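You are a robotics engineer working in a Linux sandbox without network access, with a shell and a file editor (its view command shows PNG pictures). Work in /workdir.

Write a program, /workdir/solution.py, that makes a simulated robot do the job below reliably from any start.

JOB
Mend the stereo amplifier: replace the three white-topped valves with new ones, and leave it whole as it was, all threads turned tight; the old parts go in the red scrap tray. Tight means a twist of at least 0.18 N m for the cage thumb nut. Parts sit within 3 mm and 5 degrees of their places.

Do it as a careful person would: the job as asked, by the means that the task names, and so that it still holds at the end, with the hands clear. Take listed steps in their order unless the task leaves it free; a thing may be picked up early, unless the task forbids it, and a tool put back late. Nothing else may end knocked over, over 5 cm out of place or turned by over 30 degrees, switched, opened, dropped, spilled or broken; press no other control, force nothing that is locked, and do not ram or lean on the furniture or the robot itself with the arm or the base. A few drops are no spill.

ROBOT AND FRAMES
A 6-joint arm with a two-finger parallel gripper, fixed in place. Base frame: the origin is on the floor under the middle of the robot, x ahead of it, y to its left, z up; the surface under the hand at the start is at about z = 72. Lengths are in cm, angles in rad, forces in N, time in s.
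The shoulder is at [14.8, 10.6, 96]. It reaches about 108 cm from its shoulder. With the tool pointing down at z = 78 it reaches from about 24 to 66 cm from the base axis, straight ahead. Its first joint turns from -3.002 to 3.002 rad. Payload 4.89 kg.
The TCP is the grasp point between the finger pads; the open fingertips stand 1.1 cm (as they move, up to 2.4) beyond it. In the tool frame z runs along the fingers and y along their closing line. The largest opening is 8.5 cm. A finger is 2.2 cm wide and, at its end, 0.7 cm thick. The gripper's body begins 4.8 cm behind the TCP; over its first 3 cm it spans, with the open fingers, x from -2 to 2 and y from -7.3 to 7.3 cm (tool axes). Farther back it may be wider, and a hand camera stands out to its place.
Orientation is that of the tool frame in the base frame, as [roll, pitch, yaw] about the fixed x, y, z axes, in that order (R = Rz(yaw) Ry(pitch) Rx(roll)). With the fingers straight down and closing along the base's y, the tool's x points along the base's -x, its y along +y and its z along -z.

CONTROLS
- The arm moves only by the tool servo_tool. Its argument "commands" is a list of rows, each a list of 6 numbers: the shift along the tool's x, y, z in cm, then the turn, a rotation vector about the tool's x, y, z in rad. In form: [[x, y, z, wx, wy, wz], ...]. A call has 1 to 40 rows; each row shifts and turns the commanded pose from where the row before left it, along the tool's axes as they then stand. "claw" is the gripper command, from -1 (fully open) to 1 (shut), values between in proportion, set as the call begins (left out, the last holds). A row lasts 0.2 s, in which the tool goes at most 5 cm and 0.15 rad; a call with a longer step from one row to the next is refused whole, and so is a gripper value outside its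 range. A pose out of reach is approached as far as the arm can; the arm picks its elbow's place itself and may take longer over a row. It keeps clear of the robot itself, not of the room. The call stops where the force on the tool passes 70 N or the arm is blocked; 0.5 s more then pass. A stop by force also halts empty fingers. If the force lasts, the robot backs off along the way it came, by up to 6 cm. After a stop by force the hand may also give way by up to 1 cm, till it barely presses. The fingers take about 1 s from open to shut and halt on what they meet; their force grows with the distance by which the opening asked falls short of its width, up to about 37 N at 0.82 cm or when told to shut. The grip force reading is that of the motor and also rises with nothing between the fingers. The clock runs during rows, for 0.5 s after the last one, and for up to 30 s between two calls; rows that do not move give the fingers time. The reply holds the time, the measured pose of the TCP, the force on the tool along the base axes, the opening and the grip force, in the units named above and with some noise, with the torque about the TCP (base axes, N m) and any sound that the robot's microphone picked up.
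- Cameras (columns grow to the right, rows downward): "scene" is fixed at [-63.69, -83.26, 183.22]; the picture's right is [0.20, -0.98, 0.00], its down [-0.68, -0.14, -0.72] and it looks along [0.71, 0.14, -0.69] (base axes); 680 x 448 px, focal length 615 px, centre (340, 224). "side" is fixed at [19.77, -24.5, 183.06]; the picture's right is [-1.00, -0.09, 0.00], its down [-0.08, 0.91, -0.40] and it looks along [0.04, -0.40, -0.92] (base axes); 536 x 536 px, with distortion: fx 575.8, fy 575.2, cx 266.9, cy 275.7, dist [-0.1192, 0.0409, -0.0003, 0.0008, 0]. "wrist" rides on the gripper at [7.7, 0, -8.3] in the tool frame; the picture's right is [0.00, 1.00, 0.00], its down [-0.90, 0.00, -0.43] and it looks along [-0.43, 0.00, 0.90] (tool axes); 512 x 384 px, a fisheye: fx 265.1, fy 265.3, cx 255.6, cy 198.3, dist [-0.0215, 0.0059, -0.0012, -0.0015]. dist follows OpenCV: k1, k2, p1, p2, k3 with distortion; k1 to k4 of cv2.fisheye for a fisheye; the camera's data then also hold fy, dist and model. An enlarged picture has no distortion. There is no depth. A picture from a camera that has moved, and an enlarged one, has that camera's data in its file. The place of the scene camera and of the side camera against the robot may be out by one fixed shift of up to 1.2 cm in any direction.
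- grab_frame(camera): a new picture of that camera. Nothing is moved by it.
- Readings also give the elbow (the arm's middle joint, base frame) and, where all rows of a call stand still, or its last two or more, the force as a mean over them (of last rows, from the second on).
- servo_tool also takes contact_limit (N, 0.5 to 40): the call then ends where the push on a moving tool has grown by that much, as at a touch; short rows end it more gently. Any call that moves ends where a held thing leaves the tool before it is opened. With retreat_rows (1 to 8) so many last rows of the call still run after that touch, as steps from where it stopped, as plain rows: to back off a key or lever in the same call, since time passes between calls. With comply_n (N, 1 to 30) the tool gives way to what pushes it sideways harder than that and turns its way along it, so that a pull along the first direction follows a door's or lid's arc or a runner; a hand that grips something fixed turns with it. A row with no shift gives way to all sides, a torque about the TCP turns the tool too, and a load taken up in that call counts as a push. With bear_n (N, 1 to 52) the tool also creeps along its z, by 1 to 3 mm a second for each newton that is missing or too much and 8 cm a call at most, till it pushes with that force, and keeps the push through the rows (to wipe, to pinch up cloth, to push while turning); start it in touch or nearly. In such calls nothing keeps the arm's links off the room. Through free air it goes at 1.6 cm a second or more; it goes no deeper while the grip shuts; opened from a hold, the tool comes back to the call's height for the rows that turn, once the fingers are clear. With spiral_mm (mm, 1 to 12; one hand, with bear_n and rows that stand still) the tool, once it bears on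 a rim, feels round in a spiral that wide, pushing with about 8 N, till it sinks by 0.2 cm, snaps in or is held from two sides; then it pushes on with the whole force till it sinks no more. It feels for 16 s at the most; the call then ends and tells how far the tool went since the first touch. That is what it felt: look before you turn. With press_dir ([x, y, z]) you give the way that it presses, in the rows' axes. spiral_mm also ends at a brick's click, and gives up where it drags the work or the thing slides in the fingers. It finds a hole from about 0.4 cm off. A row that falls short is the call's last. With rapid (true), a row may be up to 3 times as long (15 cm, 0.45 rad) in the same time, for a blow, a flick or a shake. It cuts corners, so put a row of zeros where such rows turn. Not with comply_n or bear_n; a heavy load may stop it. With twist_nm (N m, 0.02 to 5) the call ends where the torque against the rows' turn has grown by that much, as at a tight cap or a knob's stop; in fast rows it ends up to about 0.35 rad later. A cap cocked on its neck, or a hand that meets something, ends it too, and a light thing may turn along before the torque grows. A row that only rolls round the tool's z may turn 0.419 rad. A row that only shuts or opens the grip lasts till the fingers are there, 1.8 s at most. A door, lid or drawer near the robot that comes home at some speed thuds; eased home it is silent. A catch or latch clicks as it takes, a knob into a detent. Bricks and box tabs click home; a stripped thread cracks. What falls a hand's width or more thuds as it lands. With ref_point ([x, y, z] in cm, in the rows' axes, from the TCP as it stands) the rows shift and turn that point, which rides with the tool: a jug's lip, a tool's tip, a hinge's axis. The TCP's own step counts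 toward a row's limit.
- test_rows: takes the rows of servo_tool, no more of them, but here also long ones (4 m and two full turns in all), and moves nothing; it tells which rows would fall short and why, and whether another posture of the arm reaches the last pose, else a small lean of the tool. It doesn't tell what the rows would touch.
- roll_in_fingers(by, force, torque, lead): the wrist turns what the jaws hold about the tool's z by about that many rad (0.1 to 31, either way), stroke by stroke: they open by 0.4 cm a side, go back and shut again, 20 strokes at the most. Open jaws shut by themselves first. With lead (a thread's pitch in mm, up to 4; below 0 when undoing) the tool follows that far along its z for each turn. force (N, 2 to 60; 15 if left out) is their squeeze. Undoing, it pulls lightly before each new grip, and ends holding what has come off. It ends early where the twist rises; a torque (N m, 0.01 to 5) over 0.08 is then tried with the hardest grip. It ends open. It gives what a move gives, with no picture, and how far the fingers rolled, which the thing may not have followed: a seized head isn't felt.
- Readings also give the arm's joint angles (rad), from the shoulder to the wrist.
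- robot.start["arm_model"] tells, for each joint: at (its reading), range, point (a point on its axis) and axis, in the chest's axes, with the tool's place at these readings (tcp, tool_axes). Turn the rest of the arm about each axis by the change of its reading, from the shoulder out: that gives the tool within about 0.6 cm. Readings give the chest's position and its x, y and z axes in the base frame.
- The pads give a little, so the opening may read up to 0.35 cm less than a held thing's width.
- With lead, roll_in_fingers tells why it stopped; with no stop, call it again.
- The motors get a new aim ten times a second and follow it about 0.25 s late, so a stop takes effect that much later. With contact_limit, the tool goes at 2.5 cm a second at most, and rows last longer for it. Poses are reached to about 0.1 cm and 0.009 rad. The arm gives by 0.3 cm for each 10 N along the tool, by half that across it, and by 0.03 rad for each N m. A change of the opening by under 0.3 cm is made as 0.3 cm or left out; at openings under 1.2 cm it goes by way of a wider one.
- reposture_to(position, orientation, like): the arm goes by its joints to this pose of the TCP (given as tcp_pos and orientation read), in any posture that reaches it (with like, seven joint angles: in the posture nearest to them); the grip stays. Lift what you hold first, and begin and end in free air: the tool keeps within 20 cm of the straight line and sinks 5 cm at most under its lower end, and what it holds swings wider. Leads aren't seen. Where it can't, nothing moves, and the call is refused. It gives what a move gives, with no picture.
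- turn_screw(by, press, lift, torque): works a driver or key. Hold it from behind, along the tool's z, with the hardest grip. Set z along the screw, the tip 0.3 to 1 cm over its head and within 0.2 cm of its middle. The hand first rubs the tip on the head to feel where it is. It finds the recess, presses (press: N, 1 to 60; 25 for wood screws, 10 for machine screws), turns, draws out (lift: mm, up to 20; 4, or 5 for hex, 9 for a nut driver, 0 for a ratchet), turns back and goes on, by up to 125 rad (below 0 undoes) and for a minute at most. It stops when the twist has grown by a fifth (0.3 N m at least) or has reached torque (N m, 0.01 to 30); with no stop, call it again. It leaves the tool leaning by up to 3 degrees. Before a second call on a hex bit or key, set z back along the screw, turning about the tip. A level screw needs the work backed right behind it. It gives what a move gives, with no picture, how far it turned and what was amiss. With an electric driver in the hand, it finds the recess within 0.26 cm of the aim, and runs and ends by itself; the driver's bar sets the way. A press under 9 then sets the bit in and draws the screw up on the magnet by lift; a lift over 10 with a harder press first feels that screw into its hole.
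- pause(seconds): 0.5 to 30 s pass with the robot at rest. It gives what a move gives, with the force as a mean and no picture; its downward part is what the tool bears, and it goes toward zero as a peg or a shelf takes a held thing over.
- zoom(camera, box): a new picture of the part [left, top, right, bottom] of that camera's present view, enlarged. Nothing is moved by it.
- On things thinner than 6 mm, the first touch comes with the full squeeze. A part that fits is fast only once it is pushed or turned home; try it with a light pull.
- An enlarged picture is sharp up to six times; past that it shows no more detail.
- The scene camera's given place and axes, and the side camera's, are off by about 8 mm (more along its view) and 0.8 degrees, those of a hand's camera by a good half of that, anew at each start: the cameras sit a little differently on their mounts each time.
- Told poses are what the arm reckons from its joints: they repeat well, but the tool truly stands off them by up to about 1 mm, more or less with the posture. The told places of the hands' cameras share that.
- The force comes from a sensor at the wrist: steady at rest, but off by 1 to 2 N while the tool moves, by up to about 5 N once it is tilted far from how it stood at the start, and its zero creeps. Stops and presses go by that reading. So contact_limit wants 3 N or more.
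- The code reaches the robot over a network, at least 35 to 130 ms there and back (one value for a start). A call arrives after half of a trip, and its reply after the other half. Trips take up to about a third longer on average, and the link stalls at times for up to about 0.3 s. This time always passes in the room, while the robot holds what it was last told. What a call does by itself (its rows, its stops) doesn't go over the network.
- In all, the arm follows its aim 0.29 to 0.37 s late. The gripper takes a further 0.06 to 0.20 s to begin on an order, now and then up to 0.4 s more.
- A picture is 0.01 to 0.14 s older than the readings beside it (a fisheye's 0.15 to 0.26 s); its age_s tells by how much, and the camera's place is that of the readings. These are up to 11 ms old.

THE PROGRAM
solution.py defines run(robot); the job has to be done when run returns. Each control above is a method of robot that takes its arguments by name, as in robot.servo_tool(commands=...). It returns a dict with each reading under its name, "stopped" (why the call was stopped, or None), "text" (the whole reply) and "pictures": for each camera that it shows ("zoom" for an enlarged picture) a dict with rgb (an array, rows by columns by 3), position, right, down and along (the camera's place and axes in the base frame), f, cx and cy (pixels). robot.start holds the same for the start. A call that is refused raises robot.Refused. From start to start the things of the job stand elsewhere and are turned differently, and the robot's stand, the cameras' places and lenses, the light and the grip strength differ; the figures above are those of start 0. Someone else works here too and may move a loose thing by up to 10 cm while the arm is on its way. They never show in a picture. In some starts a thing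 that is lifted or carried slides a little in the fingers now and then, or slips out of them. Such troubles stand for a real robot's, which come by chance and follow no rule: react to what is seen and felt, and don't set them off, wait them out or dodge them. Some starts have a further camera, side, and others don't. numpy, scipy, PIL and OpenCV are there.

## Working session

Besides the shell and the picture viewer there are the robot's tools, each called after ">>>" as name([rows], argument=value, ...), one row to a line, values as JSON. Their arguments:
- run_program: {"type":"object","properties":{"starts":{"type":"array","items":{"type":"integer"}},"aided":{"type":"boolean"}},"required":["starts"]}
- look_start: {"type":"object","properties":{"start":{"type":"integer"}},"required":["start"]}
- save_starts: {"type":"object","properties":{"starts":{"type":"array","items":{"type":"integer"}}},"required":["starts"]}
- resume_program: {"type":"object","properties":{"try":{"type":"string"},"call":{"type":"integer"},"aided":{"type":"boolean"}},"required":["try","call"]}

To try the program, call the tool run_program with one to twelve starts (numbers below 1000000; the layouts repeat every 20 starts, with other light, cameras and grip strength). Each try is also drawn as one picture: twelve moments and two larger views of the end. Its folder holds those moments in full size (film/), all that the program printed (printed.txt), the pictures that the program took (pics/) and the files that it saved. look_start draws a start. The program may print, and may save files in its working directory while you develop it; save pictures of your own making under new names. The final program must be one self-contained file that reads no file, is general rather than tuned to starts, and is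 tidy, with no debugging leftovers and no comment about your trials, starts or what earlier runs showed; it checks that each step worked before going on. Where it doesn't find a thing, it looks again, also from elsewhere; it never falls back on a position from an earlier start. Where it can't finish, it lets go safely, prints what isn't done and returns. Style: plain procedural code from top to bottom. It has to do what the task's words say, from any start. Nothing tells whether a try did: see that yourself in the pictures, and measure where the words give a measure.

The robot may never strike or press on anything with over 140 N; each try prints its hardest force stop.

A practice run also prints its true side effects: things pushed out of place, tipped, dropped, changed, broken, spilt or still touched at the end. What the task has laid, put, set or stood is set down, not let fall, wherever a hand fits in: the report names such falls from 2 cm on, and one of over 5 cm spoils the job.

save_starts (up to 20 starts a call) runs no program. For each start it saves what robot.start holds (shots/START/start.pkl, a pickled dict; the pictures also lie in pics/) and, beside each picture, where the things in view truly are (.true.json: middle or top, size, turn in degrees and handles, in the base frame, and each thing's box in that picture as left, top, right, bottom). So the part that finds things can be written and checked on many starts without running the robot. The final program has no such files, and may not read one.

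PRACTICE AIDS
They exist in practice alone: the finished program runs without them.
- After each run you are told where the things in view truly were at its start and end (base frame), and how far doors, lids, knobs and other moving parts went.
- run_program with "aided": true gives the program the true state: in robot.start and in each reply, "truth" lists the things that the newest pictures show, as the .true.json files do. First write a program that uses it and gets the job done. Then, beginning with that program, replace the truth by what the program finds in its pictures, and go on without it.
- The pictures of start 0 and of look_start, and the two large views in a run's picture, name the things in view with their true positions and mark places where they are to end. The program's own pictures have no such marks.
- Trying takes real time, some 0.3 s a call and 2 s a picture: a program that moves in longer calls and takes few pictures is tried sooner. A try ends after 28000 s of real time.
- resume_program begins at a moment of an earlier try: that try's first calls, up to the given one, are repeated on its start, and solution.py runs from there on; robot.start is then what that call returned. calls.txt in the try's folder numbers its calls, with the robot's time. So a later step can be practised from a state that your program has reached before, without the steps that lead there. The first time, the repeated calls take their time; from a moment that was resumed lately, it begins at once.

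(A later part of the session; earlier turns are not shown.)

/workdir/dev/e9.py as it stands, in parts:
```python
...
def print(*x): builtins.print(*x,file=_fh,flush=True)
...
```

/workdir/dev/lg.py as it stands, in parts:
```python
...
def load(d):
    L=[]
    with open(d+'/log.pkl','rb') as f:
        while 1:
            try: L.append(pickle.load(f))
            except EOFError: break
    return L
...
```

```bash
cd /workdir; cat src/d_job.py
```

```text
# ---------------------------------------------------------------- finding the work

def across(pose):
    """Downward tool axes that close along a thing's x, with the camera at its front."""
    return downward(pose[3] - np.pi / 2)


def along(pose):
    """Downward tool axes that close along a thing's y."""
    return downward(pose[3] + np.pi)


def amplifier_in(view):
    ahead = view['axes'][:, 2]
    return find_shape(view, CLOSED_AMPLIFIER, view['eye'] + ahead * (BENCH_Z - view['eye'][2]) / ahead[2], 50)[1]


def amplifier_guesses(arm):
    """Likely poses of the amplifier: from the first pictures, then from a sweep to both sides."""
    pictures, first = arm['robot'].start['pictures'], bearing(arm, arm['place'])
    for camera in ('scene', 'side', 'wrist'):
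        if camera in pictures:
            yield amplifier_in(view_of(pictures[camera]))
    for swing in (0, 0.6, 1.2, 0.6, 0, -0.6, -1.2):
        above = at_height(arm['pivot'] + turned(first + swing) @ [55, 0, 0], BENCH_Z + SURVEY)
        if reachable(arm, [(above, downward(first + swing + np.pi))]):
            travel(arm, above, downward(first + swing + np.pi))
            yield amplifier_in(look(arm))


def measure_amplifier(arm, amp):
    """Sights both nuts from several sides, which also shows how the wrist camera sits, and feels the height."""
    travel(arm, at(amp, 0, 2, SURVEY), across(amp))
    nuts = np.array([at(amp, x, 0, NUT_SEAT) for x in STUD_X])
    views = [(look_closely(arm, nut, 4.5), index) for index, nut in enumerate(nuts)]
    scores, nuts = zip(*[find_rings(view, NUT_RINGS, nuts[index], 2.5, (-2, -1, 0, 1, 2)) for view, index in views])
    say('far nuts', np.round(scores, 2))  #D
    eye = views[0][0]['eye']
    rays = (nuts - eye) / (eye - nuts)[:, 2:]
    nuts = eye + rays * np.ptp(STUD_X) / np.linalg.norm(rays[1] - rays[0])
    if min(scores) < 0.35 or abs(nuts[0, 2] - amp[2] - NUT_SEAT) > 4:
        return None
    for index, turns in enumerate(((0, 2, -1.7), (-1.7, 2, 0))):
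        for turn in turns:
            axes, nut = turned(turn) @ across(amp), nuts[index]
            travel(arm, nut + 5.7 * UP if turn else camera_over(arm, nut, nut[2] + 7.7, axes), axes)
            views.append((look_closely(arm, nut, 3.2), index))
    set_jaws(arm, 0)
    for reach, heights in ((1.5, np.arange(-1.2, 1.3, 0.4)), (0.3, (0,))):
        sightings = []
        for view, index in views:
            view = view_of(view, arm['mount'])
            score, seen = find_rings(view, NUT_RINGS, nuts[index], reach, heights)
            say('cal', index, round(score, 2))  #D
            if score > 0.35:
                sightings.append((view, index, seen))
        if min(sum(index == i for _, index, _ in sightings) for i in (0, 1)) < 3:
            return None
        arm['mount'], nuts, miss = fit_mount(sightings, nuts)
    travel(arm, nuts[1] + 5.7 * UP, across(amp))
    lower(arm, nuts[1, 2] + SHUT_TIPS + 1.5)
    if not feel_down(arm, nuts[1, 2] + SHUT_TIPS - 1.5):
        return None
    board = arm['place'][2] - SHUT_TIPS - STUD_TOP
    arm['mount'], nuts, miss = fit_mount(sightings, nuts, board + NUT_SEAT)
    span = nuts[1] - nuts[0]
    say('mount', arm['mount'].round(3), 'miss', miss.round(3), 'span', np.linalg.norm(span).round(3), 'board', board)  #D
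    if np.median(miss) > 0.06 or abs(np.linalg.norm(span) - np.ptp(STUD_X)) > 0.3:
        return None
    return np.r_[nuts.mean(0)[:2], board, np.arctan2(span[1], span[0])]


def find_amplifier(arm):
    for guess in amplifier_guesses(arm):
        above, axes = guess[:3] + SURVEY * UP, downward(bearing(arm, guess) + np.pi)
        if reachable(arm, [(above, axes)]):
            travel(arm, above, axes)
            score, rough = find_shape(look(arm), CLOSED_AMPLIFIER, guess[:3], 20)
            say('amp', round(score, 2), guess.round(2), rough.round(2))  #D
            amp = measure_amplifier(arm, rough) if score > 0.45 else None
            rise(arm, above[2])
            if amp is not None:
                return amp
            arm['mount'] = np.zeros(6)
    raise Mishap('the amplifier was not found')


def views_of_board(arm, amp):
    """Views from above the amplifier and from as far to each side as the arm gets."""
    views = []
    for choices in ((0,), (20, 10), (-20, -10)):
        for x in choices:
            if reachable(arm, [(at(amp, x, 2, SURVEY), across(amp))]):
                travel(arm, at(amp, x, 2, SURVEY), across(amp))
                views.append(look(arm))
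                break
    return views


def beside_amplifier(views, amp, shape, name):
    """The pose of a symmetric thing that stands on the board to either side of the amplifier."""
    score, pose = max((find_shape(view, shape, at(amp, x, 3, 0), 16) for view in views for x in (-29, 29)),
                      key=lambda fit: fit[0])
    say(name, round(score, 2), within(amp, pose[:3]).round(2))  #D
    if score < 0.45:
        raise Mishap(f'{name} was not found')
    return np.r_[pose[:3], amp[3] + wrapped(2 * (pose[3] - amp[3])) / 2]


def bare_board(views, amp, grid):
    """Which points of the grid have the colour of the board in front of the amplifier."""
    bare = np.zeros(grid.shape[:2], bool)
    strip = np.array([[at(amp, x, -9, 0) for x in range(-14, 15)]])
    for view in views:
        image = tones(view['rgb'])
        change = cv2.GaussianBlur(sample(view, image, grid), (0, 0), 0.7) - np.median(sample(view, image, strip)[0], 0)
        bare |= (np.hypot(change[..., 1], change[..., 2]) < 0.16) & (change[..., 0] > -0.6)
    return cv2.morphologyEx(bare.astype(np.uint8), cv2.MORPH_CLOSE, np.ones((3, 3)))


def free_place(arm, amp, grid, bare, things, half, wanted, axes):
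    """The pose nearest to wanted, in easy reach, where so large a footprint lies on bare board, clear of things."""
    size = tuple(2 * int(h / 0.5) + 1 for h in half[::-1])
    places = grid[cv2.erode(bare, np.ones(size)) > 0]
    for pose, shape in things:
        corners = within(amp, np.array([at(pose, x, y, 0) for box in shape for x in box[:2] for y in box[2:4]]))
        local = within(amp, places)
        gap = np.abs(local - np.clip(local, corners.min(0), corners.max(0)))[:, :2]
        places = places[(gap > np.add(half, 1.5)).any(1)]
    while len(places):
        place = places[np.linalg.norm(places - wanted, axis=1).argmin()]
        if reachable(arm, [(place + CARRY_CAGE * UP, axes)] + [(at(np.r_[place, amp[3]], x, 0, 5), axes) for x in (4, -4)]):
            say('place', within(amp, place).round(1))  #D
            return np.r_[place, amp[3]]
        places = places[np.linalg.norm(places - place, axis=1) > 4]
    raise Mishap('there is no room to put the parts down')


def survey_bench(arm, bench):
    """Finds the amplifier, the tray and the new valves, and picks places to put the cage and the nuts down."""
    amp = bench['amp'] = find_amplifier(arm)
    views = views_of_board(arm, amp)
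    tray = beside_amplifier(views, amp, TRAY, 'the scrap tray')
    holder = beside_amplifier(views, amp, HOLDER, 'the holder with the new valves')
    grid = level_grid(amp[:3], 48, 0.5, turned(amp[3]))
    bare = bare_board(views, amp, grid)
    cv2.imwrite('bare.png', bare[::-1] * 255)  #D
    things = [(amp, AMPLIFIER + CONTROLS), (tray, TRAY), (holder, HOLDER)]
    side = -np.sign(within(amp, tray[:3])[0])
    cage = free_place(arm, amp, grid, bare, things, (12.2, 4.5), at(amp, 29 * side, -5, 0), along(amp))
    things.append((cage, CAGE))
    nuts = []
    for x in STUD_X:
        nuts.append(free_place(arm, amp, grid, bare, things, (4.5, 2), at(amp, x / 2, -9, 0), across(amp)))
        things.append((nuts[-1], NUT))
    bench.update(tray=tray, holder=holder, cage=cage, nuts=nuts, lanes=list(TRAY_LANES), spares=list(HOLDER_X), off=set())
    say('bench', {k: np.round(v, 3).tolist() for k, v in bench.items() if k != 'off'})  #D


# ---------------------------------------------------------------- setting down

def set_down(arm, place, axes, z):
    """Carries the held part at the height z to a pose of the tool, lowers it till it stands and lets go."""
    travel(arm, place + 4 * UP, axes, z)
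    check_hold(arm)
    lower(arm, place[2] + 1.2)
    if not feel_down(arm, place[2] - 1):
        raise Mishap('there is nothing to stand on')
    set_jaws(arm, arm['held'] + 1.5)


def let_go(arm, bench):
    """Sets down whatever is still in the fingers at its refuge, and takes the hand clear."""
    z = (bench['amp'][2] if 'amp' in bench else BENCH_Z) + CARRY_CAGE
    if arm['held'] and arm.get('refuge'):
        set_down(arm, *arm.pop('refuge'), z)
    else:
        set_jaws(arm, min(arm['reading']['width'] + 1.5, 8.5))
    rise(arm, z)


# ---------------------------------------------------------------- the nuts

def threaded(arm):
    """Pulls lightly at the held nut; if the thread holds, comes back."""
    place = arm['aim']
    holds = go(arm, place + 0.7 * UP, step=0.1, contact_limit=6)
    if holds:
        go(arm, place)
    return holds


def unscrew(arm, z):
    """Undoes the nut in the fingers stroke by stroke, and ends with it loose in them."""
    for stroke in range(1, 12):
        grip(arm, NUT_WIDTH)
        roll(arm, -STROKE, -RISE * STROKE)
        if stroke >= 6 and not threaded(arm):
            return
        set_jaws(arm, NUT_WIDTH + 1)
        roll(arm, STROKE, arm['aim'][2] - z)
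    raise Mishap('a nut does not come off')


def remove_nut(arm, bench, index):
    amp, park = bench['amp'], bench['nuts'][index]
    seat = at(amp, STUD_X[index], 0, NUT_SEAT)
    travel(arm, seat + 5 * UP, across(amp), amp[2] + CARRY_NUT)
    if index in bench['off'] and rings_seen(arm, NUT_RINGS, seat + RISE * THREAD * UP, 1) is None:
        return
    set_jaws(arm, NUT_WIDTH + 1.5)
    roll(arm, WRIST_END - wrist(arm))
    lower(arm, seat[2] + NUT_GRIP)
    bring_over(arm, np.zeros(3), seat)
    arm['refuge'] = None
    unscrew(arm, seat[2] + NUT_GRIP)
    if rise(arm, seat[2] + 5, step=0.4, contact_limit=8):
        raise Mishap('a nut still holds')
    bench['off'].add(index)
    arm['refuge'] = (at(park, 0, 0, NUT_HEIGHT + NUT_GRIP), across(amp))
    set_down(arm, *arm['refuge'], amp[2] + CARRY_NUT)
    rise(arm, amp[2] + CARRY_NUT)


def nut_in_view(arm, centre, reach, other):
    """Looks for a nut that lies within reach of centre, for choice not the one at other."""
    view = look(arm)
    tiles = level_grid(centre, reach, 6).reshape(-1, 3)
    fits = [find_rings(view, NUT_RINGS, tile, 3.2) for tile in tiles]
    fits.sort(key=lambda fit: 0.3 * (np.linalg.norm(fit[1] - other) < 1.5) - fit[0])
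    for _, guess in fits[:4]:
        nut = rings_seen(arm, NUT_RINGS, guess, 1)
        if nut is not None:
            return nut
    return None


def find_nut(arm, bench, index):
    """The middle of the top of a nut on the board: where it was left, near there, or anywhere."""
    amp = bench['amp']
    left, other = (at(bench['nuts'][i], 0, 0, NUT_HEIGHT) for i in (index, 1 - index))
    travel(arm, at_height(left, amp[2] + CARRY_NUT), across(amp))
    nut = rings_seen(arm, NUT_RINGS, left, 2)
    if nut is None:
        nut = nut_in_view(arm, left, 12, other)
    for x in (0, -25, 25):
        above = at(amp, x, 6, CARRY_CAGE)
        if nut is None and reachable(arm, [(above, across(amp))]):
            travel(arm, above, across(amp))
            nut = nut_in_view(arm, at(amp, x, 3, NUT_HEIGHT), 18, other)
    if nut is None:
        raise Mishap('a nut was not found')
    if np.linalg.norm(nut - other) < 1.5 and 1 - index in bench['off']:
        bench['nuts'][1 - index] = bench['nuts'][index]
    bench['nuts'][index] = np.r_[nut - NUT_HEIGHT * UP, amp[3]]
    return nut


def take_nut(arm, bench, index):
    """Picks a nut off the board with the hand turned so that it has room; gives its place in the fingers."""
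    amp, nut = bench['amp'], find_nut(arm, bench, index)
    things = [(amp, CLOSED_AMPLIFIER + CONTROLS), (bench['tray'], TRAY), (bench['holder'], HOLDER[:1]),
              (bench['nuts'][1 - index], NUT)]
    room = {turn: clearance(nut + NUT_GRIP * UP, turned(turn) @ across(amp), things) for turn in np.arange(-9, 10) / 4}
    axes = turned(max(room, key=lambda turn: min(room[turn], 1.5) - 0.1 * abs(turn))) @ across(amp)
    say('room', np.round(max(room.values()), 1), np.round(room[0], 1))  #D
    set_jaws(arm, NUT_WIDTH + 1.7)
    travel(arm, nut + 14 * UP, axes, amp[2] + CARRY_NUT)
    lower(arm, nut[2] + 4.5)
    nut = rings_seen(arm, NUT_RINGS, nut, 1)
    if nut is None:
        raise Mishap('a nut has moved')
    bring_over(arm, 4.5 * UP, nut)
    lower(arm, nut[2] + NUT_GRIP)
    arm['refuge'] = None
    grip(arm, NUT_WIDTH)
    nut = rings_seen(arm, NUT_RINGS, at_height(arm['place'], nut[2]), 0.6)
    if nut is None or np.linalg.norm((nut - arm['place'])[:2]) > 0.2:
        raise Mishap('a nut sits askew in the fingers')
    arm['refuge'] = (arm['place'], axes)
    say('nut in hand', ((nut - arm['place']) @ arm['axes']).round(2))  #D
    return (nut - NUT_HEIGHT * UP - arm['place']) @ arm['axes'] * [1, 0, 1]


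def start_thread(arm, seat, in_hand, axes):
    """Sets the held nut on its stud, till a light pull shows that the thread has taken it."""
    start = seat[2] + NUT_GRIP + RISE * THREAD
    for width in (4, 6, 8):
        go(arm, at_height(seat, start + 2.5), axes)
        bring_over(arm, in_hand, seat)
        feel_down(arm, start - 0.7)
        say('nut touch', round(arm['place'][2] - start, 2))  #D
        feel_in(arm, 10, width)
        if threaded(arm):
            return
        rise(arm, start + 2.5, step=0.4)
    raise Mishap('a nut does not take to its thread')


def tighten(arm):
    """Turns on in small steps, well into the rise of the twist. True if the nut has borne enough of it."""
    rest, twists = np.clip(arm['reading']['torque'][2], -0.03, 0.03), []
    for step in range(28):
        servo(arm, [[0, 0, 0, 0, 0, 0.05], STILL, STILL])
        twists.append(arm['reading']['torque'][2] - rest)
        firm = np.flatnonzero(np.array(twists) > TIGHT)
        loose = step >= 7 and max(twists) < 0.08
        if loose or sum(twists[-3:]) > 3 * 2 * TIGHT or (len(firm) >= 3 and step >= firm[0] + 8):
            break
    say('tighten', rest, np.round(twists, 2).tolist())  #D
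    return np.mean(sorted(twists)[-3:]) > 1.25 * TIGHT


def fit_nut(arm, bench, index):
    amp = bench['amp']
    seat = at(amp, STUD_X[index], 0, NUT_SEAT)
    if index in bench['off']:
        in_hand = take_nut(arm, bench, index)
        travel(arm, at_height(seat, amp[2] + CARRY_NUT), across(amp))
        check_hold(arm)
        start_thread(arm, seat, in_hand, across(amp))
        bench['off'].remove(index)
    else:
        set_jaws(arm, NUT_WIDTH + 1.5)
        travel(arm, seat + 5 * UP, across(amp), amp[2] + CARRY_NUT)
        lower(arm, seat[2] + NUT_GRIP + RISE * THREAD)
    arm['refuge'], left, seated = None, THREAD, False
    for _ in range(16):
        set_jaws(arm, NUT_WIDTH + 1)
        roll(arm, -WRIST_END - wrist(arm))
        go(arm, seat + (NUT_GRIP + RISE * max(left, 0)) * UP, levelled(arm['aim_axes']))
        grip(arm, NUT_WIDTH)
        begin = wrist(arm)
        if seated and tighten(arm):
            break
        seated = roll(arm, WRIST_END - wrist(arm), RISE * np.clip(left, 0, STROKE), twist_nm=0.15)
        left -= wrist(arm) - begin
        seated = seated or left < -1
        say('stroke', seated, round(left, 2), arm['reading']['torque'][2])  #D
    else:
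        raise Mishap('a nut does not get tight')
    set_jaws(arm, NUT_WIDTH + 1.5)
    rise(arm, amp[2] + CARRY_NUT)


# ---------------------------------------------------------------- the cage

def holes_of(cage):
    return [at(cage, x, 0, CAGE_PLATE) for x in STUD_X]


def take_cage(arm, cage, z):
    """Lifts the cage by its handle to the height z; gives the middle of its top plate in the tool frame."""
    handle, hole = at(cage, 0, 0, CAGE_TOP + CAGE_GRIP), holes_of(cage)[0]
    set_jaws(arm, HANDLE_WIDTH + 3)
    travel(arm, at_height(handle, z), along(cage))
    lower(arm, handle[2] + 4)
    if cage[2] < z - CARRY_CAGE + 1 and rings_seen(arm, HOLE_RINGS, hole, 0.5) is None:
        raise Mishap('the cage has moved')
    lower(arm, handle[2])
    arm['refuge'] = None
    grip(arm, HANDLE_WIDTH)
    seen = rings_seen(arm, HOLE_RINGS, hole, 0.5)
    plate = (at(cage, 0, 0, CAGE_PLATE) - arm['place']) @ arm['axes'] * [1, 0, 1]
    say('cage in hand', plate.round(2), None if seen is None else ((seen - arm['place']) @ arm['axes']).round(2))  #D
    if rise(arm, z, step=0.5, contact_limit=10):
        raise Mishap('the cage is caught')
    check_hold(arm)
    return plate


def remove_cage(arm, bench):
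    amp = bench['amp']
    take_cage(arm, amp + [0, 0, DECK, 0], amp[2] + CARRY_CAGE)
    arm['refuge'] = (at(bench['cage'], 0, 0, CAGE_TOP + CAGE_GRIP), along(amp))
    set_down(arm, *arm['refuge'], amp[2] + CARRY_CAGE)
    rise(arm, amp[2] + CARRY_CAGE)


def find_cage(arm, bench):
    """The pose of the cage on the board, roughly by its shape and then by its two holes."""
    amp, left = bench['amp'], bench['cage']
    for x, y, reach in ((0, 7, 13), (8, 12, 25), (-8, 2, 25)):
        if not reachable(arm, [(at(left, x, y, SURVEY), across(amp))]):
            continue
        travel(arm, at(left, x, y, SURVEY), across(amp))
        score, cage = find_shape(look(arm), CAGE, left[:3], reach, left[3] + np.arange(-6, 6) * np.pi / 12)
        say('cage', round(score, 2), within(amp, cage[:3]).round(2), round(cage[3] - amp[3], 3))  #D
        holes = []
        for hole in holes_of(cage) if score > 0.45 else ():
            travel(arm, camera_over(arm, hole, amp[2] + CARRY_NUT, across(cage)), across(cage))
            holes.append(rings_seen(arm, HOLE_RINGS, hole, 1.6))
        if holes and all(hole is not None for hole in holes):
            span = holes[1] - holes[0]
            if abs(np.linalg.norm(span) - np.ptp(STUD_X)) < 0.4:
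                return np.r_[np.mean(holes, 0)[:2], amp[2], np.arctan2(span[1], span[0])]
    raise Mishap('the cage was not found')


def fit_cage(arm, bench):
    amp = bench['amp']
    cage = bench['cage'] = find_cage(arm, bench)
    plate = take_cage(arm, cage, amp[2] + CARRY_CAGE)
    arm['refuge'] = (at(cage, 0, 0, CAGE_TOP + CAGE_GRIP), along(cage))
    home = at(amp, 0, 0, DECK + CAGE_TOP + CAGE_GRIP)
    go(arm, at_height(home, arm['aim'][2]), along(amp), step=2)
    check_hold(arm)
    lower(arm, home[2] + 3.2)
    bring_over(arm, plate, home)
    feel_down(arm, home[2] - 0.7)
    say('cage touch', round(arm['place'][2] - home[2], 2))  #D
    if arm['place'][2] > home[2] + 1 and not feel_in(arm, 10, 8):
        raise Mishap('the cage does not go over the studs')
    set_jaws(arm, HANDLE_WIDTH + 2.5)
    rise(arm, amp[2] + CARRY_NUT + 2)


# ---------------------------------------------------------------- the valves

def whiteness(arm, amp, x):
    """How much brighter the top of the valve in a socket is than the deck beside it."""
    top = at(amp, x, 0, VALVE_IN_SOCKET + VALVE_LENGTH)
    travel(arm, camera_over(arm, top, amp[2] + CARRY_NUT + 2, along(amp)), along(amp))
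    view = look_closely(arm, top, 3.5)
    brightness = tones(view['rgb'])[..., 0].copy()
    cap, deck = (np.median(sample(view, brightness, level_grid(centre, 0.7, 0.1)))
                 for centre in (top - 0.3 * UP, at(amp, x, -3.2, DECK)))
    say('white', x, round(cap - deck, 2))  #D
    return cap - deck


def find_worn_valves(arm, bench):
    bench['worn'] = [x for x in SOCKET_X if whiteness(arm, bench['amp'], x) > -0.15]
    if len(bench['worn']) != 3:
        raise Mishap('there are not three white-topped valves')


def lift_valve(arm, top, axes, z):
    """Draws an upright valve up to the height z; gives its foot in the tool frame."""
    set_jaws(arm, VALVE_WIDTH + 1.8)
    travel(arm, top + 4 * UP, axes, z)
    bring_over(arm, 4 * UP, top)
    lower(arm, top[2] + VALVE_GRIP)
    arm['refuge'] = None
    grip(arm, VALVE_WIDTH)
    foot = (top - VALVE_LENGTH * UP - arm['place']) @ arm['axes'] * [1, 0, 1]
    rise(arm, top[2] + 1.5, step=0.2)
    rise(arm, z)
    check_hold(arm)
    return foot


def way_into_tray(arm, tray, lane, z):
    """Poses that bring the held valve into a lane of the tray, lying as flat as the arm can make it."""
    upright = downward(tray[3] + np.pi / 2)
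    for lean in np.radians([57, 50, 42, 34, 26, 15]):
        leaning = [Rotation.from_rotvec(upright[:, 1] * lean * share).as_matrix() @ upright for share in (1, 0.4)]
        foot = at(tray, lane, 4, TRAY_FLOOR + 0.8 * np.sin(lean))
        place = foot - (VALVE_LENGTH + VALVE_GRIP) * leaning[0][:, 2]
        for axes in leaning:
            way = [(at_height(arm['aim'], z), upright), (at_height(place, z), axes),
                   (place + 5 * UP, leaning[0]), (place, leaning[0])]
            if reachable(arm, way + [(place - 3 * leaning[0][:, 2] + 2 * UP, leaning[0])]):
                say('lean', np.degrees(lean), axes is leaning[0])  #D
                return way
    raise Mishap('the scrap tray is out of reach')


def tray_in_view(arm, tray):
    score, seen = find_shape(look(arm), TRAY, tray[:3], 13, tray[3] + np.arange(-3, 4) * np.pi / 12)
    say('tray', round(score, 2), within(tray, seen[:3]).round(2), round(seen[3] - tray[3], 3))  #D
    return seen


def scrap_valve(arm, bench, x):
    amp, z = bench['amp'], bench['amp'][2] + CARRY_VALVE
    lift_valve(arm, at(amp, x, 0, VALVE_IN_SOCKET + VALVE_LENGTH), along(amp), z)
    arm['refuge'] = (at(bench['tray'], bench['lanes'][0], 0, TRAY_FLOOR + VALVE_LENGTH + VALVE_GRIP), along(amp))
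    for looks_left in (2, 1, 0):
        start, above, hover, lying = way_into_tray(arm, bench['tray'], bench['lanes'][0], z)
        travel(arm, *start)
        go(arm, *above)
        go(arm, *hover, step=2)
        if not looks_left or np.linalg.norm((tray_in_view(arm, bench['tray']) - bench['tray'])[:2]) < 1.5:
            break
        go(arm, *above)
        go(arm, *start)
        bench['tray'] = tray_in_view(arm, bench['tray'])
    check_hold(arm)
    lower(arm, lying[0][2] + 1.2)
    if not feel_down(arm, lying[0][2] - 1):
        raise Mishap('the floor of the tray was not felt')
    say('lay touch', round(arm['place'][2] - lying[0][2], 2))  #D
    servo(arm, [STILL] * 3, claw=1 - 2 * (VALVE_WIDTH + 1.4) / 8.5)
    arm['held'] = None
    bench['lanes'].pop(0)
    go(arm, arm['aim'] - 3 * arm['axes'][:, 2] + 2 * UP)
    go(arm, hover[0] + 2 * UP, hover[1])
    pickle.dump((look(arm), bench), open('lay%d.pkl' % len(bench['lanes']), 'wb'))  #D
    go(arm, *above)
    go(arm, *start)


def fit_valve(arm, bench, x):
    amp, holder, z = bench['amp'], bench['holder'], bench['amp'][2] + CARRY_VALVE
    socket = at(amp, x, 0, SOCKET_TOP)
    travel(arm, camera_over(arm, socket, amp[2] + CARRY_NUT, along(amp)), along(amp))
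    if rings_seen(arm, SOCKET_RINGS, socket, 0.5) is None:
        raise Mishap('the socket is not free')
    top = at(holder, bench['spares'][-1], 0, VALVE_IN_HOLDER + VALVE_LENGTH)
    travel(arm, camera_over(arm, top, amp[2] + CARRY_NUT - 2, along(holder)), along(holder), amp[2] + CARRY_NUT)
    top = rings_seen(arm, VALVE_RINGS, top, 1)
    if top is None:
        bench['spares'].insert(0, bench['spares'].pop())
        raise Mishap('a new valve was not found')
    rise(arm, amp[2] + CARRY_NUT - 2)
    foot = lift_valve(arm, top, along(holder), z)
    arm['refuge'] = (top + VALVE_GRIP * UP, along(holder))
    home = at(amp, x, 0, VALVE_IN_SOCKET + VALVE_LENGTH + VALVE_GRIP)
    travel(arm, home + 6 * UP, along(amp), z)
    check_hold(arm)
    lower(arm, home[2] + 2.5)
    for push in (26, 34, 42):
        bring_over(arm, foot, socket)
        feel_down(arm, home[2])
        say('valve touch', round(arm['place'][2] - home[2], 2), foot.round(2))  #D
        feel_in(arm, push, 8)
        if heard(arm, 'snap'):
            break
        go(arm, arm['aim'] + 1.2 * UP, along(amp), step=0.3)
    else:
        raise Mishap('a new valve does not go into its socket')
    bench['spares'].pop()
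    set_jaws(arm, VALVE_WIDTH + 1.8)
    rise(arm, amp[2] + CARRY_NUT)


# ---------------------------------------------------------------- the job

def persist(arm, bench, step, *which):
    """Does a step; after a mishap it lets go, and starts the step afresh by looking."""
    for tries_left in (3, 2, 1, 0):
        try:
            say('STEP', step.__name__, which, arm['reading']['time'])  #D
            return step(arm, bench, *which)
        except Mishap as mishap:
            say('MISHAP', mishap, arm['reading']['stopped']); print('mishap', step.__name__, which, mishap)  #D
            if not tries_left:
                raise
            let_go(arm, bench)


def run(robot):
    arm, bench = arm_of(robot), {}
    to_do = ['opening the amplifier', 'scrapping the old valves', 'fitting the new valves', 'closing the amplifier']
    try:
        persist(arm, bench, survey_bench)
        for index in (0, 1):
            persist(arm, bench, remove_nut, index)
        persist(arm, bench, remove_cage)
        to_do.pop(0)
        persist(arm, bench, find_worn_valves)
        for x in bench['worn']:
            persist(arm, bench, scrap_valve, x)
        to_do.pop(0)
        for x in bench['worn'][::-1]:
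            persist(arm, bench, fit_valve, x)
        to_do.pop(0)
        persist(arm, bench, fit_cage)
        for index in (0, 1):
            persist(arm, bench, fit_nut, index)
        rise(arm, bench['amp'][2] + SURVEY)
        print('The three valves are replaced and the amplifier is closed.')
    except (Mishap, robot.Refused) as mishap:
        print(f'Stopped because {mishap}. Not done: {", ".join(to_do)}.')
        try:
            let_go(arm, bench)
        except (Mishap, robot.Refused) as mishap:
            print(f'The hand could not be taken clear: {mishap}.')
```

```bash
cd /workdir; cat dev/say.py dev/proxy.py dev/res.py dev/e14.py; echo ----; cat dev/sum.py dev/lg.py; ls dev runs
```

```text
import pickle
DBG = {}
_fh = open('dbg.txt', 'a')
def say(*x): print('[%d]' % len(_LOG), *x, file=_fh, flush=True)


# ---- development wrapper (not part of the final program) ----
import pickle as _pk, traceback as _tb, sys as _sys
_LOG = []
_WORDS = ('valve', 'nut', 'scrap', 'amp', 'tray')
def _keep(name, k, r):
    e = {q: r.get(q) for q in ('time', 'tcp_pos', 'orientation', 'force', 'torque', 'width', 'finger_force', 'joint angles', 'stopped', 'text')}
    e['call'] = name
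    e['args'] = {q: (v if q != 'commands' else (len(v), np.round(np.sum(v, 0), 3).tolist())) for q, v in k.items()}
    f = _sys._getframe(2); st = []
    while f is not None and len(st) < 8 and f.f_code.co_name != 'run':
        st.append('%s:%d' % (f.f_code.co_name, f.f_lineno)); f = f.f_back
    e['stack'] = st
    T = r.get('truth')
    if T is not None:
        T = T if isinstance(T, list) else T['things']
        e['truth'] = [{q: t[q] for q in t if q != 'box'} for t in T if any(w in t['name'] for w in _WORDS)]
    e['pics'] = {c: {q: v for q, v in p.items() if q != 'rgb'} for c, p in (r.get('pictures') or {}).items()}
    _LOG.append(e)
    with open('log.pkl', 'ab') as fh: _pk.dump(e, fh)
class _Proxy:
    def __init__(s, robot): s._r = robot; s.start = robot.start; s.Refused = robot.Refused
    def __getattr__(s, name):
        f = getattr(s._r, name)
        def g(**k):
            r = f(**k); _keep(name, k, r); return r
        return g
_run = run
def run(robot):
    _keep('start', {}, robot.start)
    _run(_Proxy(robot))


def resumed(robot, mount, held=None):
    r = robot.grab_frame(camera='wrist')
    st = dict(robot.start); st['pictures'] = r['pictures']; st['arm_model'] = {'point': [[6, 0, 0]]}
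    if st.get('tcp_pos') is None: st.update({k: v for k, v in robot.servo_tool(commands=[STILL]).items() if k != 'pictures'})
    robot.start = st
    arm = arm_of(robot); arm['mount'] = np.array(mount); arm['held'] = held
    return arm
def last(arm): return ' | '.join(l[:130] for l in arm['reading']['text'].split('\n') if l and not l.startswith(('time','tcp_pos','orientation','force','torque','width','finger_force','joint angles','elbow','joints allow','chest','mean force')))


def tr(r, word, p):
    T = r['truth'] if isinstance(r['truth'], list) else r['truth']['things']
    return min([t for t in T if word in t['name']], key=lambda t: np.linalg.norm(np.array(t['centre']) - p))
def run(robot):
    arm = resumed(robot, np.zeros(6), VALVE_WIDTH)
    amp = np.array([22.577, -60.792, 74.71, -2.357]); home = at(amp, 6.9, 0, 12.7)
    go(arm, home + 5 * UP, along(amp))
    for off in ((.25, 0), (0, -.3), (-.35, 0), (.5, 0), (-.65, 0)):
        go(arm, at_height(home, home[2] + 1.6), along(amp))
        bring_over(arm, 7.4 * UP, home + turned(amp[3]) @ [*off, 0])
        feel_down(arm, home[2]); z0 = arm['place'][2] - home[2]; t0 = arm['reading']['time']
        r = robot.servo_tool(commands=[STILL] * 3, bear_n=25, spiral_mm=7)
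        note(arm, r); arm.update(aim=arm['place'], aim_axes=arm['axes']); n = tr(r, 'mirror', home - 3 * UP)
        say(off, 'z0', round(z0, 2), 'z', round(arm['place'][2] - home[2], 2), 'xy', within(amp, arm['place'])[:2].round(2), 'lean', arm['axes'][:2, 2].round(3), 'F', r['force'], 'dt', round(r['time'] - t0, 1), 'v', within(amp, np.array(n['centre'])).round(2), n.get('tilt'), last(arm))
        rise(arm, home[2] + 2.5, step=.2); n = tr(arm['reading'], 'mirror', home - 3 * UP); say('   up', n['centre'][2] - arm['place'][2], n.get('tilt'), last(arm))
----
import sys,glob,re; sys.path.insert(0,'/workdir/dev')
from lg import *
from slips import slips
for d in sorted(glob.glob(f'/workdir/runs/{sys.argv[1]}_start*'),key=lambda d:int(d.split('start')[-1])):
    t=open(d+'/dbg.txt').read()
    g=lambda k:re.findall(k,t)
    ti=[eval(x) for x in g(r'tighten \S+ (\[.*\])')]
    print(d.split('_')[-1],'nut',g(r'nut touch (\S+)'),'cage',g(r'cage touch (\S+)'),'valve',g(r'valve touch (\S+)'),'lean',[round(float(x)) for x in g(r'lean (\S+)')],'tight',[(len(x),float(np.mean(sorted(x)[-3:]).round(2))) for x in ti],'minring',min(map(float,g(r'rings \(.*?\) (\S+)')),default=None))
    if len(sys.argv)>2: slips(d,.22)
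import pickle, json, sys, numpy as np
from scipy.spatial.transform import Rotation as Rot
np.set_printoptions(precision=2,suppress=True,linewidth=220)
KNOWN=('time','tcp_pos','orientation','force','torque','width','finger_force','joint angles','elbow','joints allow','chest','mean force')
def load(d):
    L=[]
    with open(d+'/log.pkl','rb') as f:
        while 1:
            try: L.append(pickle.load(f))
            except EOFError: break
    return L
import glob
def frame(d):
    s=int(d.split('start')[-1].strip('/'))%20
    T=[t for f in glob.glob(f'/workdir/shots/{s}/pics/*.true.json') for t in json.load(open(f))['things']]
    cage=[t for t in T if t['name']=='valve cage'][0]
    return np.array([*(np.round(np.array(cage['centre'][:2])/.70711)*.70711),0]),np.radians(cage['yaw'])
def locf(d):
    C,a=frame(d); B=Rot.from_euler('z',a).as_matrix(); return lambda p:(np.array(p)-C)@B
def extra(e,n=90): return ' | '.join(l[:n] for l in (e['text'] or '').split('\n') if l and not l.startswith(KNOWN))
def line(i,e,loc,n=90):
    if e['tcp_pos'] is None: return f"{i} {e['call']} {e['stack'][-2:]}"
    a={k:v for k,v in e['args'].items() if k!='commands'}
    c=e['args'].get('commands')
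    return f"{i} t{e['time']} {loc(e['tcp_pos'])} F{e['force']} Tz{e['torque'][2]} w{e['width']} q{e['joint angles'][-1]:.2f} {c[0] if c else ''} {a if a else ''} {'<'.join(e['stack'][-3:])} {extra(e,n)}"
if __name__=='__main__':
    d=sys.argv[1]; L=load(d); loc=locf(d)
    a,b=int(sys.argv[2]),int(sys.argv[3])
    for i in range(a,min(b,len(L))):
        print(line(i,L[i],loc))
        if len(sys.argv)>4:
            for t in L[i].get('truth',[]):
                if sys.argv[4] in t['name']: print('      ',t['name'],loc(t.get('centre',t.get('top'))),t.get('yaw'),t.get('tilt'))
dev:
build.sh
e1.py
e10.py
e11.py
e13.py
e14.py
e2.py
e3.py
e4.py
e5.py
e6.py
e7.py
e8.py
e9.py
kin.py
lg.py
mont.py
mounts.pkl
off.py
proxy.py
res.py
say.py
slips.py
sum.py
t1.py
t2.py
t3.py
t4.py
t5.py
t6.py
tt.py
vis0.py
xlib.py

runs:
002_start0
003_start0
004_start0
005_start0
006_start0
007_start0
008_start1
008_start10
008_start15
008_start18
008_start2
008_start3
008_start5
008_start8
009_start11
009_start12
009_start13
009_start14
009_start16
009_start17
009_start4
009_start6
009_start7
009_start9
010_start16
010_start7
011_start4
012_start0
013_start0
013_start13
013_start4
013_start6
014_start0
015_start0
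016_start21
016_start22
016_start23
016_start25
016_start27
016_start28
016_start31
016_start32
016_start35
016_start37
016_start38
016_start39
```

```bash
cd /workdir; ls runs/016_start21 runs/016_start22; cat runs/016_start22/dbg.txt; cat runs/016_start22/calls.txt | head -30; cat runs/016_start21/dbg.txt | tail -50
```

```text
runs/016_start21:
bare.png
calls.txt
dbg.txt
film
film.png
lay0.pkl
lay1.pkl
lay2.pkl
log.pkl
pics
printed.txt
solution.py

runs/016_start22:
calls.txt
dbg.txt
film
film.png
log.pkl
pics
printed.txt
solution.py
[1] STEP survey_bench () 0.0
[11] MISHAP the amplifier was not found None
[12] STEP survey_bench () 6.2
[22] MISHAP the amplifier was not found None
[23] STEP survey_bench () 12.4
[33] MISHAP the amplifier was not found None
[34] STEP survey_bench () 18.6
[44] MISHAP the amplifier was not found None
1 1.4 s test_rows
2 3.0 s test_rows
3 4.6 s test_rows
4 4.7 s test_rows
5 4.8 s test_rows
6 4.8 s test_rows
7 5.0 s test_rows
8 5.0 s test_rows
9 5.1 s test_rows
10 5.2 s test_rows
11 6.2 s servo_tool
12 7.7 s test_rows
13 9.2 s test_rows
14 10.8 s test_rows
15 10.8 s test_rows
16 11.0 s test_rows
17 11.1 s test_rows
18 11.2 s test_rows
19 11.2 s test_rows
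20 11.3 s test_rows
21 11.4 s test_rows
22 12.4 s servo_tool
23 13.8 s test_rows
24 15.4 s test_rows
25 16.9 s test_rows
26 17.1 s test_rows
27 17.2 s test_rows
28 17.3 s test_rows
29 17.4 s test_rows
30 17.5 s test_rows
[191] tray 0.29 [-0.04  0.62  0.  ] -0.007
[193] lay touch 0.28
[199] STEP scrap_valve (6.9,) 402.3
[208] lean 57.00000000000001 True
[213] tray 0.25 [-0.33  0.57  0.  ] -0.042
[215] lay touch 0.3
[221] STEP fit_valve (6.9,) 446.6
[224] rings (1.74, 0) 0.91 [ 0.04 -0.02  0.  ] [np.float64(1.743), np.float64(0.981)]
[227] rings (1.5, -1.6) 0.79 [0.3 0.  0. ] [np.float64(1.492), np.float64(1.193)]
[241] valve touch 0.63 [ 0.02 -0.    6.79]
[242] spiral None False
[245] valve touch 0.72 [ 0.02 -0.    6.79]
[246] spiral None False
[249] valve touch 0.57 [ 0.02 -0.    6.79]
[250] spiral None False
[251] MISHAP a new valve does not go into its socket None
[258] STEP fit_valve (6.9,) 571.0
[260] rings (1.74, 0) 0.93 [0.03 0.02 0.  ] [np.float64(1.738), np.float64(0.98)]
[263] rings (1.5, -1.6) 0.23 [-1.01 -0.9   0.  ] [np.float64(1.463), np.float64(1.246)]
[263] MISHAP a new valve was not found None
[265] STEP fit_valve (6.9,) 581.8
[267] rings (1.74, 0) 0.92 [0.02 0.03 0.  ] [np.float64(1.739), np.float64(0.981)]
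[270] rings (1.5, -1.6) 0.75 [0.22 0.08 0.  ] [np.float64(1.493), np.float64(1.195)]
[283] valve touch 0.66 [-0.01 -0.    6.84]
[284] spiral None False
[287] valve touch 0.65 [-0.01 -0.    6.84]
[288] spiral stopped in row 3: it sank and bears again, or is held from two sides; the commanded pose is now the measured one True
[290] STEP fit_valve (-2.3,) 654.1
[292] rings (1.74, 0) 0.93 [ 0. -0.  0.] [np.float64(1.743), np.float64(0.982)]
[295] rings (1.5, -1.6) 0.78 [0.14 0.16 0.  ] [np.float64(1.493), np.float64(1.194)]
[309] valve touch 0.66 [-0.03 -0.    6.8 ]
[310] spiral None False
[313] valve touch 0.66 [-0.03 -0.    6.8 ]
[314] spiral stopped in row 3: it sank and bears again, or is held from two sides; the commanded pose is now the measured one True
[316] STEP fit_valve (-6.9,) 729.4
[318] rings (1.74, 0) 0.92 [0.03 0.01 0.  ] [np.float64(1.742), np.float64(0.982)]
[321] rings (1.5, -1.6) 0.22 [-1.01 -0.92  0.  ] [np.float64(1.447), np.float64(1.231)]
[321] MISHAP a new valve was not found None
[323] STEP fit_valve (-6.9,) 737.5
[325] rings (1.74, 0) 0.92 [0.04 0.02 0.  ] [np.float64(1.741), np.float64(0.982)]
[328] rings (1.5, -1.6) 0.24 [-0.98 -0.87  0.  ] [np.float64(1.447), np.float64(1.251)]
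[328] MISHAP a new valve was not found None
[330] STEP fit_valve (-6.9,) 746.5
[332] rings (1.74, 0) 0.92 [0.01 0.03 0.  ] [np.float64(1.739), np.float64(0.981)]
[335] rings (1.5, -1.6) 0.23 [-1.03 -0.93  0.  ] [np.float64(1.478), np.float64(1.23)]
[335] MISHAP a new valve was not found None
[337] STEP fit_valve (-6.9,) 755.4
[339] rings (1.74, 0) 0.92 [ 0.01 -0.01  0.  ] [np.float64(1.74), np.float64(0.98)]
[342] rings (1.5, -1.6) 0.22 [-0.89 -0.66  0.  ] [np.float64(1.522), np.float64(1.187)]
[342] MISHAP a new valve was not found None
```

```bash
cd /workdir; python3 dev/lg.py runs/016_start21 238 258 mirror | cut -c1-330; python3 - <<'E'
import sys; sys.path.insert(0,'dev')
from lg import *
L=load('runs/016_start22')
print(L[0]['tcp_pos'],L[0]['orientation'],L[0]['joint angles'])
for e in L[1:11]: print(e['args'], e['text'][:600].replace('\n',' | '))
L=load('runs/016_start21'); print(L[241]['text'])
E
```

```text
238 t482.0 [ 6.79 -0.05 89.39] F[-0.5, -0.6, -0.2] Tz-0.01 w3.08 q0.90 11 {'contact_limit': 6} lower:396<fit_valve:997<persist:1020 
       mirror-topped valve [-34.49  11.48  79.6 ] -135.0 0
       mirror-topped valve [-28.97  11.48  79.6 ] -135.0 0
       mirror-topped valve [ 2.28  0.02 84.4 ] -135.0 0
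       mirror-topped valve [ 6.88 -0.05 86.8 ] -134.0 0
239 t483.3 [ 6.85  0.05 89.37] F[-0.5, -0.4, -0.5] Tz0.01 w3.08 q0.90 3  bring_over:434<fit_valve:999<persist:1020 
       mirror-topped valve [-34.49  11.48  79.6 ] -135.0 0
       mirror-topped valve [-28.97  11.48  79.6 ] -135.0 0
       mirror-topped valve [ 2.28  0.02 84.4 ] -135.0 0
       mirror-topped valve [ 6.95  0.02 86.8 ] -134.0 0
240 t488.2 [ 6.8   0.04 87.55] F[0.1, -0.2, 0.7] Tz0.01 w3.08 q0.90 28 {'contact_limit': 4} feel_down:402<fit_valve:1000<persist:1020 stopped in row 22: the force on the tool changed by as much as was asked; the commanded po
       mirror-topped valve [-34.49  11.48  79.6 ] -135.0 0
       mirror-topped valve [-28.97  11.48  79.6 ] -135.0 0
       mirror-topped valve [ 2.28  0.02 84.4 ] -135.0 0
       mirror-topped valve [ 6.95  0.02 85.  ] -134.0 0
241 t505.6 [ 6.88 -0.09 87.43] F[10.0, 0.3, 8.7] Tz-0.02 w3.08 q0.89 3 {'bear_n': 26, 'spiral_mm': 8} feel_in:407<fit_valve:1002<persist:1020 the tool went since the first touch: [-0.16, 0.05, -0.04]
       mirror-topped valve [-34.49  11.48  79.6 ] -135.0 0
       mirror-topped valve [-28.97  11.48  79.6 ] -135.0 0
       mirror-topped valve [ 2.28  0.02 84.4 ] -135.0 0
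       mirror-topped valve [ 6.88 -0.05 84.9 ] -134.0 1
242 t507.7 [ 7.11 -0.39 88.26] F[-0.3, 0.0, -0.3] Tz-0.02 w3.08 q0.89 7  go:345<fit_valve:1005<persist:1020 
       mirror-topped valve [-34.49  11.48  79.6 ] -135.0 0
       mirror-topped valve [-28.97  11.48  79.6 ] -135.0 0
       mirror-topped valve [ 2.28  0.02 84.4 ] -135.0 0
       mirror-topped valve [ 7.23 -0.4  85.7 ] -134.0 1
243 t509.0 [ 6.76  0.2  88.25] F[0.1, 0.0, 0.0] Tz0.0 w3.08 q0.91 3  bring_over:434<fit_valve:999<persist:1020 
       mirror-topped valve [-34.49  11.48  79.6 ] -135.0 0
       mirror-topped valve [-28.97  11.48  79.6 ] -135.0 0
       mirror-topped valve [ 2.28  0.02 84.4 ] -135.0 0
       mirror-topped valve [ 6.88  0.09 85.7 ] -134.0 1
244 t511.3 [ 6.72  0.14 87.64] F[-0.3, 0.2, 0.2] Tz0.01 w3.08 q0.91 17 {'contact_limit': 4} feel_down:402<fit_valve:1000<persist:1020 stopped in row 9: the force on the tool changed by as much as was asked; the commanded pos
       mirror-topped valve [-34.49  11.48  79.6 ] -135.0 0
       mirror-topped valve [-28.97  11.48  79.6 ] -135.0 0
       mirror-topped valve [ 2.28  0.02 84.4 ] -135.0 0
       mirror-topped valve [ 6.88  0.09 85.1 ] -134.0 1
245 t528.9 [ 6.64 -0.03 87.46] F[2.7, 3.3, 6.8] Tz0.0 w3.08 q0.91 3 {'bear_n': 34, 'spiral_mm': 8} feel_in:407<fit_valve:1002<persist:1020 the tool went since the first touch: [-0.07, 0.18, -0.01]
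       mirror-topped valve [-34.49  11.48  79.6 ] -135.0 0
       mirror-topped valve [-28.97  11.48  79.6 ] -135.0 0
       mirror-topped valve [ 2.28  0.02 84.4 ] -135.0 0
       mirror-topped valve [ 6.74 -0.05 84.9 ] -134.0 2
246 t531.0 [ 6.78 -0.05 88.31] F[-0.1, -0.4, -0.6] Tz-0.01 w3.08 q0.90 7  go:345<fit_valve:1005<persist:1020 
       mirror-topped valve [-34.49  11.48  79.6 ] -135.0 0
       mirror-topped valve [-28.97  11.48  79.6 ] -135.0 0
       mirror-topped valve [ 2.28  0.02 84.4 ] -135.0 0
       mirror-topped valve [ 6.88 -0.05 85.8 ] -133.0 2
247 t532.3 [ 6.8   0.04 88.31] F[0.1, -0.4, -0.3] Tz-0.02 w3.08 q0.90 3  bring_over:434<fit_valve:999<persist:1020 
       mirror-topped valve [-34.49  11.48  79.6 ] -135.0 0
       mirror-topped valve [-28.97  11.48  79.6 ] -135.0 0
       mirror-topped valve [ 2.28  0.02 84.4 ] -135.0 0
       mirror-topped valve [ 6.95  0.02 85.8 ] -133.0 2
248 t535.2 [ 6.79  0.06 87.49] F[0.4, 0.1, 0.8] Tz-0.01 w3.08 q0.90 17 {'contact_limit': 4} feel_down:402<fit_valve:1000<persist:1020 stopped in row 11: the force on the tool changed by as much as was asked; the commanded po
       mirror-topped valve [-34.49  11.48  79.6 ] -135.0 0
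       mirror-topped valve [-28.97  11.48  79.6 ] -135.0 0
       mirror-topped valve [ 2.28  0.02 84.4 ] -135.0 0
       mirror-topped valve [ 6.81  0.02 85.  ] -133.0 0
249 t552.5 [ 7.25 -0.16 87.41] F[11.1, -2.6, 6.2] Tz-0.01 w3.08 q0.88 3 {'bear_n': 42, 'spiral_mm': 8} feel_in:407<fit_valve:1002<persist:1020 the tool went since the first touch: [-0.48, -0.18, -0.04]
       mirror-topped valve [-34.49  11.48  79.6 ] -135.0 0
       mirror-topped valve [-28.97  11.48  79.6 ] -135.0 0
       mirror-topped valve [ 2.28  0.02 84.4 ] -135.0 0
       mirror-topped valve [ 7.23 -0.12 84.9 ] -133.0 5
250 t554.6 [ 7.4  -0.46 88.28] F[-0.3, -0.4, -0.9] Tz0.0 w3.08 q0.89 7  go:345<fit_valve:1005<persist:1020 
       mirror-topped valve [-34.49  11.48  79.6 ] -135.0 0
       mirror-topped valve [-28.97  11.48  79.6 ] -135.0 0
       mirror-topped valve [ 2.28  0.02 84.4 ] -135.0 0
       mirror-topped valve [ 7.45 -0.61 85.8 ] -133.0 4
251 t556.8 [  7.41  -0.28 106.96] F[0.1, -0.1, -1.0] Tz-0.02 w3.08 q0.89 7  set_down:639<let_go:651<persist:1025 
       mirror-topped valve [-34.49  11.48  79.6 ] -135.0 0
       mirror-topped valve [-28.97  11.48  79.6 ] -135.0 0
       mirror-topped valve [ 2.28  0.02 84.4 ] -135.0 0
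       mirror-topped valve [  7.52  -0.4  104.5 ] -133.0 4
252 t559.7 [-23.58  11.72 106.84] F[-0.2, -0.4, -0.7] Tz-0.01 w3.08 q1.49 11  set_down:639<let_go:651<persist:1025 
       mirror-topped valve [-34.49  11.48  79.6 ] -135.0 0
       mirror-topped valve [-28.97  11.48  79.6 ] -135.0 0
       mirror-topped valve [ 2.28  0.02 84.4 ] -135.0 0
       mirror-topped valve [-23.53  11.69 104.3 ] -134.0 5
253 t562.0 [-23.59  11.41  86.05] F[0.0, 0.1, -0.1] Tz0.0 w3.08 q1.49 8  set_down:639<let_go:651<persist:1025 
       mirror-topped valve [-34.49  11.48  79.6 ] -135.0 0
       mirror-topped valve [-28.97  11.48  79.6 ] -135.0 0
       mirror-topped valve [ 2.28  0.02 84.4 ] -135.0 0
       mirror-topped valve [-23.53  11.41  83.6 ] -130.0 5
254 t564.6 [-23.57  11.42  83.22] F[0.3, -0.1, -0.9] Tz0.0 w3.08 q1.49 9 {'contact_limit': 6} set_down:641<let_go:651<persist:1025 
       mirror-topped valve [-34.49  11.48  79.6 ] -135.0 0
       mirror-topped valve [-28.97  11.48  79.6 ] -135.0 0
       mirror-topped valve [ 2.28  0.02 84.4 ] -135.0 0
       mirror-topped valve [-23.53  11.41  80.7 ] -130.0 5
255 t567.1 [-23.59  11.43  82.68] F[-0.5, 0.0, 0.8] Tz0.0 w3.08 q1.49 24 {'contact_limit': 4} set_down:642<let_go:651<persist:1025 stopped in row 9: the force on the tool changed by as much as was asked; the commanded pos
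       mirror-topped valve [-34.49  11.48  79.6 ] -135.0 0
       mirror-topped valve [-28.97  11.48  79.6 ] -135.0 0
       mirror-topped valve [ 2.28  0.02 84.4 ] -135.0 0
       mirror-topped valve [-23.53  11.41  80.2 ] -130.0 5
256 t568.4 [-23.59  11.43  82.68] F[-0.7, -0.1, 0.3] Tz0.0 w4.6 q1.49 1 {'claw': -0.08235294117647052} set_down:644<let_go:651<persist:1025 
       mirror-topped valve [-34.49  11.48  79.6 ] -135.0 0
       mirror-topped valve [-28.97  11.48  79.6 ] -135.0 0
       mirror-topped valve [ 2.28  0.02 84.4 ] -135.0 0
       mirror-topped valve [-19.07  11.19  77.2 ] -3.0 105
257 t571.0 [-23.6   11.56 106.99] F[0.1, -0.3, 0.2] Tz-0.01 w4.6 q1.49 9  rise:372<let_go:654<persist:1025 
       mirror-topped valve [-34.49  11.48  79.6 ] -135.0 0
       mirror-topped valve [-28.97  11.48  79.6 ] -135.0 0
       mirror-topped valve [ 2.28  0.02 84.4 ] -135.0 0
       mirror-topped valve [-19.07  11.19  77.2 ] -3.0 105
[-23.95, -73.76, 113.47] [-3.141, 0.0, -3.142] [-2.126, 0.84, 0.0, 0.386, 1.223, 1.571, -2.126]
{'commands': (3, [-5.732, 49.409, -1.335, -0.0, 0.001, 1.286])} would fall short: row 3 (row 3: the arm would meet the robot's body; short by 48.4 cm and 0.0 rad; another posture of the arm reaches the last pose)
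{'commands': (3, [-72.153, 61.066, -1.309, -0.0, 0.001, 1.082])} would fall short: row 3 (row 3: joint 3 at its end (1 is at the shoulder); short by 75.9 cm and 0.0 rad; no clear posture reaches the last pose from here)
{'commands': (3, [-5.668, 50.409, -1.336, -0.0, 0.001, 1.27])} would fall short: row 3 (row 3: the arm would meet the robot's body; short by 49.3 cm and 0.0 rad; another posture of the arm reaches the last pose)
{'commands': (3, [24.595, 0.0, -1.344, 0.0, 0.001, 1.956])} would fall short: row 3 (row 3: the arm would meet the robot's body; short by 24.1 cm and 0.0 rad; no clear posture reaches the last pose from here; it does with the tool turned by [0.192, 0.489, 0.0] rad about the base axes)
{'commands': (3, [10.692, 44.943, -1.342, -0.0, 0.001, 1.356])} would fall short: row 3 (row 3: the arm would meet the robot's body; short by 45.3 cm and 0.0 rad; another posture of the arm reaches the last pose)
{'commands': (3, [-26.158, 74.186, -1.351, -0.0, 0.0, 0.756])} would fall short: row 3 (row 3: the arm would meet the robot's body; short by 77.9 cm and 0.0 rad; another posture of the arm reaches the last pose)
{'commands': (3, [10.692, 44.943, -1.342, -0.0, 0.001, 1.356])} would fall short: row 3 (row 3: the arm would meet the robot's body; short by 45.3 cm and 0.0 rad; another posture of the arm reaches the last pose)
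{'commands': (3, [24.595, 0.0, -1.344, 0.0, 0.001, 1.956])} would fall short: row 3 (row 3: the arm would meet the robot's body; short by 24.1 cm and 0.0 rad; no clear posture reaches the last pose from here; it does with the tool turned by [0.192, 0.489, 0.0] rad about the base axes)
{'commands': (3, [10.693, -44.942, -1.356, 0.0, 0.0, 2.556])} would fall short: row 3 (row 3: the arm would meet the robot's body; short by 45.6 cm and 0.0 rad; another posture of the arm reaches the last pose)
{'commands': (3, [-26.158, -74.185, -1.374, 0.001, -0.0, 3.156])} would fall short: row 3 (row 3: the arm would meet the robot's body; short by 78.1 cm and 0.0 rad; another posture of the arm reaches the last pose)
time: 505.6
tcp_pos: [24.77, -51.47, 87.43]
orientation: [3.124, -0.015, 0.769]
force: [10.0, 0.3, 8.7]
mean force: [0.03, -0.05, 7.57]
torque: [0.09, -0.56, -0.02]
width: 3.08
finger_force: 38.7
joint angles: [-1.478, 0.304, 0.0, 1.96, 2.267, 1.548, 0.894]
elbow: [7.91, -12.6, 136.61]
joints allow a turn about the tool's z of: [2.094, -3.84]
the tool went since the first touch: [-0.16, 0.05, -0.04]
chest position: [0.0, 0.02, 96.0]
chest axes: [[1.0, 0.0, -0.0002], [0.0, 1.0, -0.0002], [0.0002, 0.0002, 1.0]]
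```

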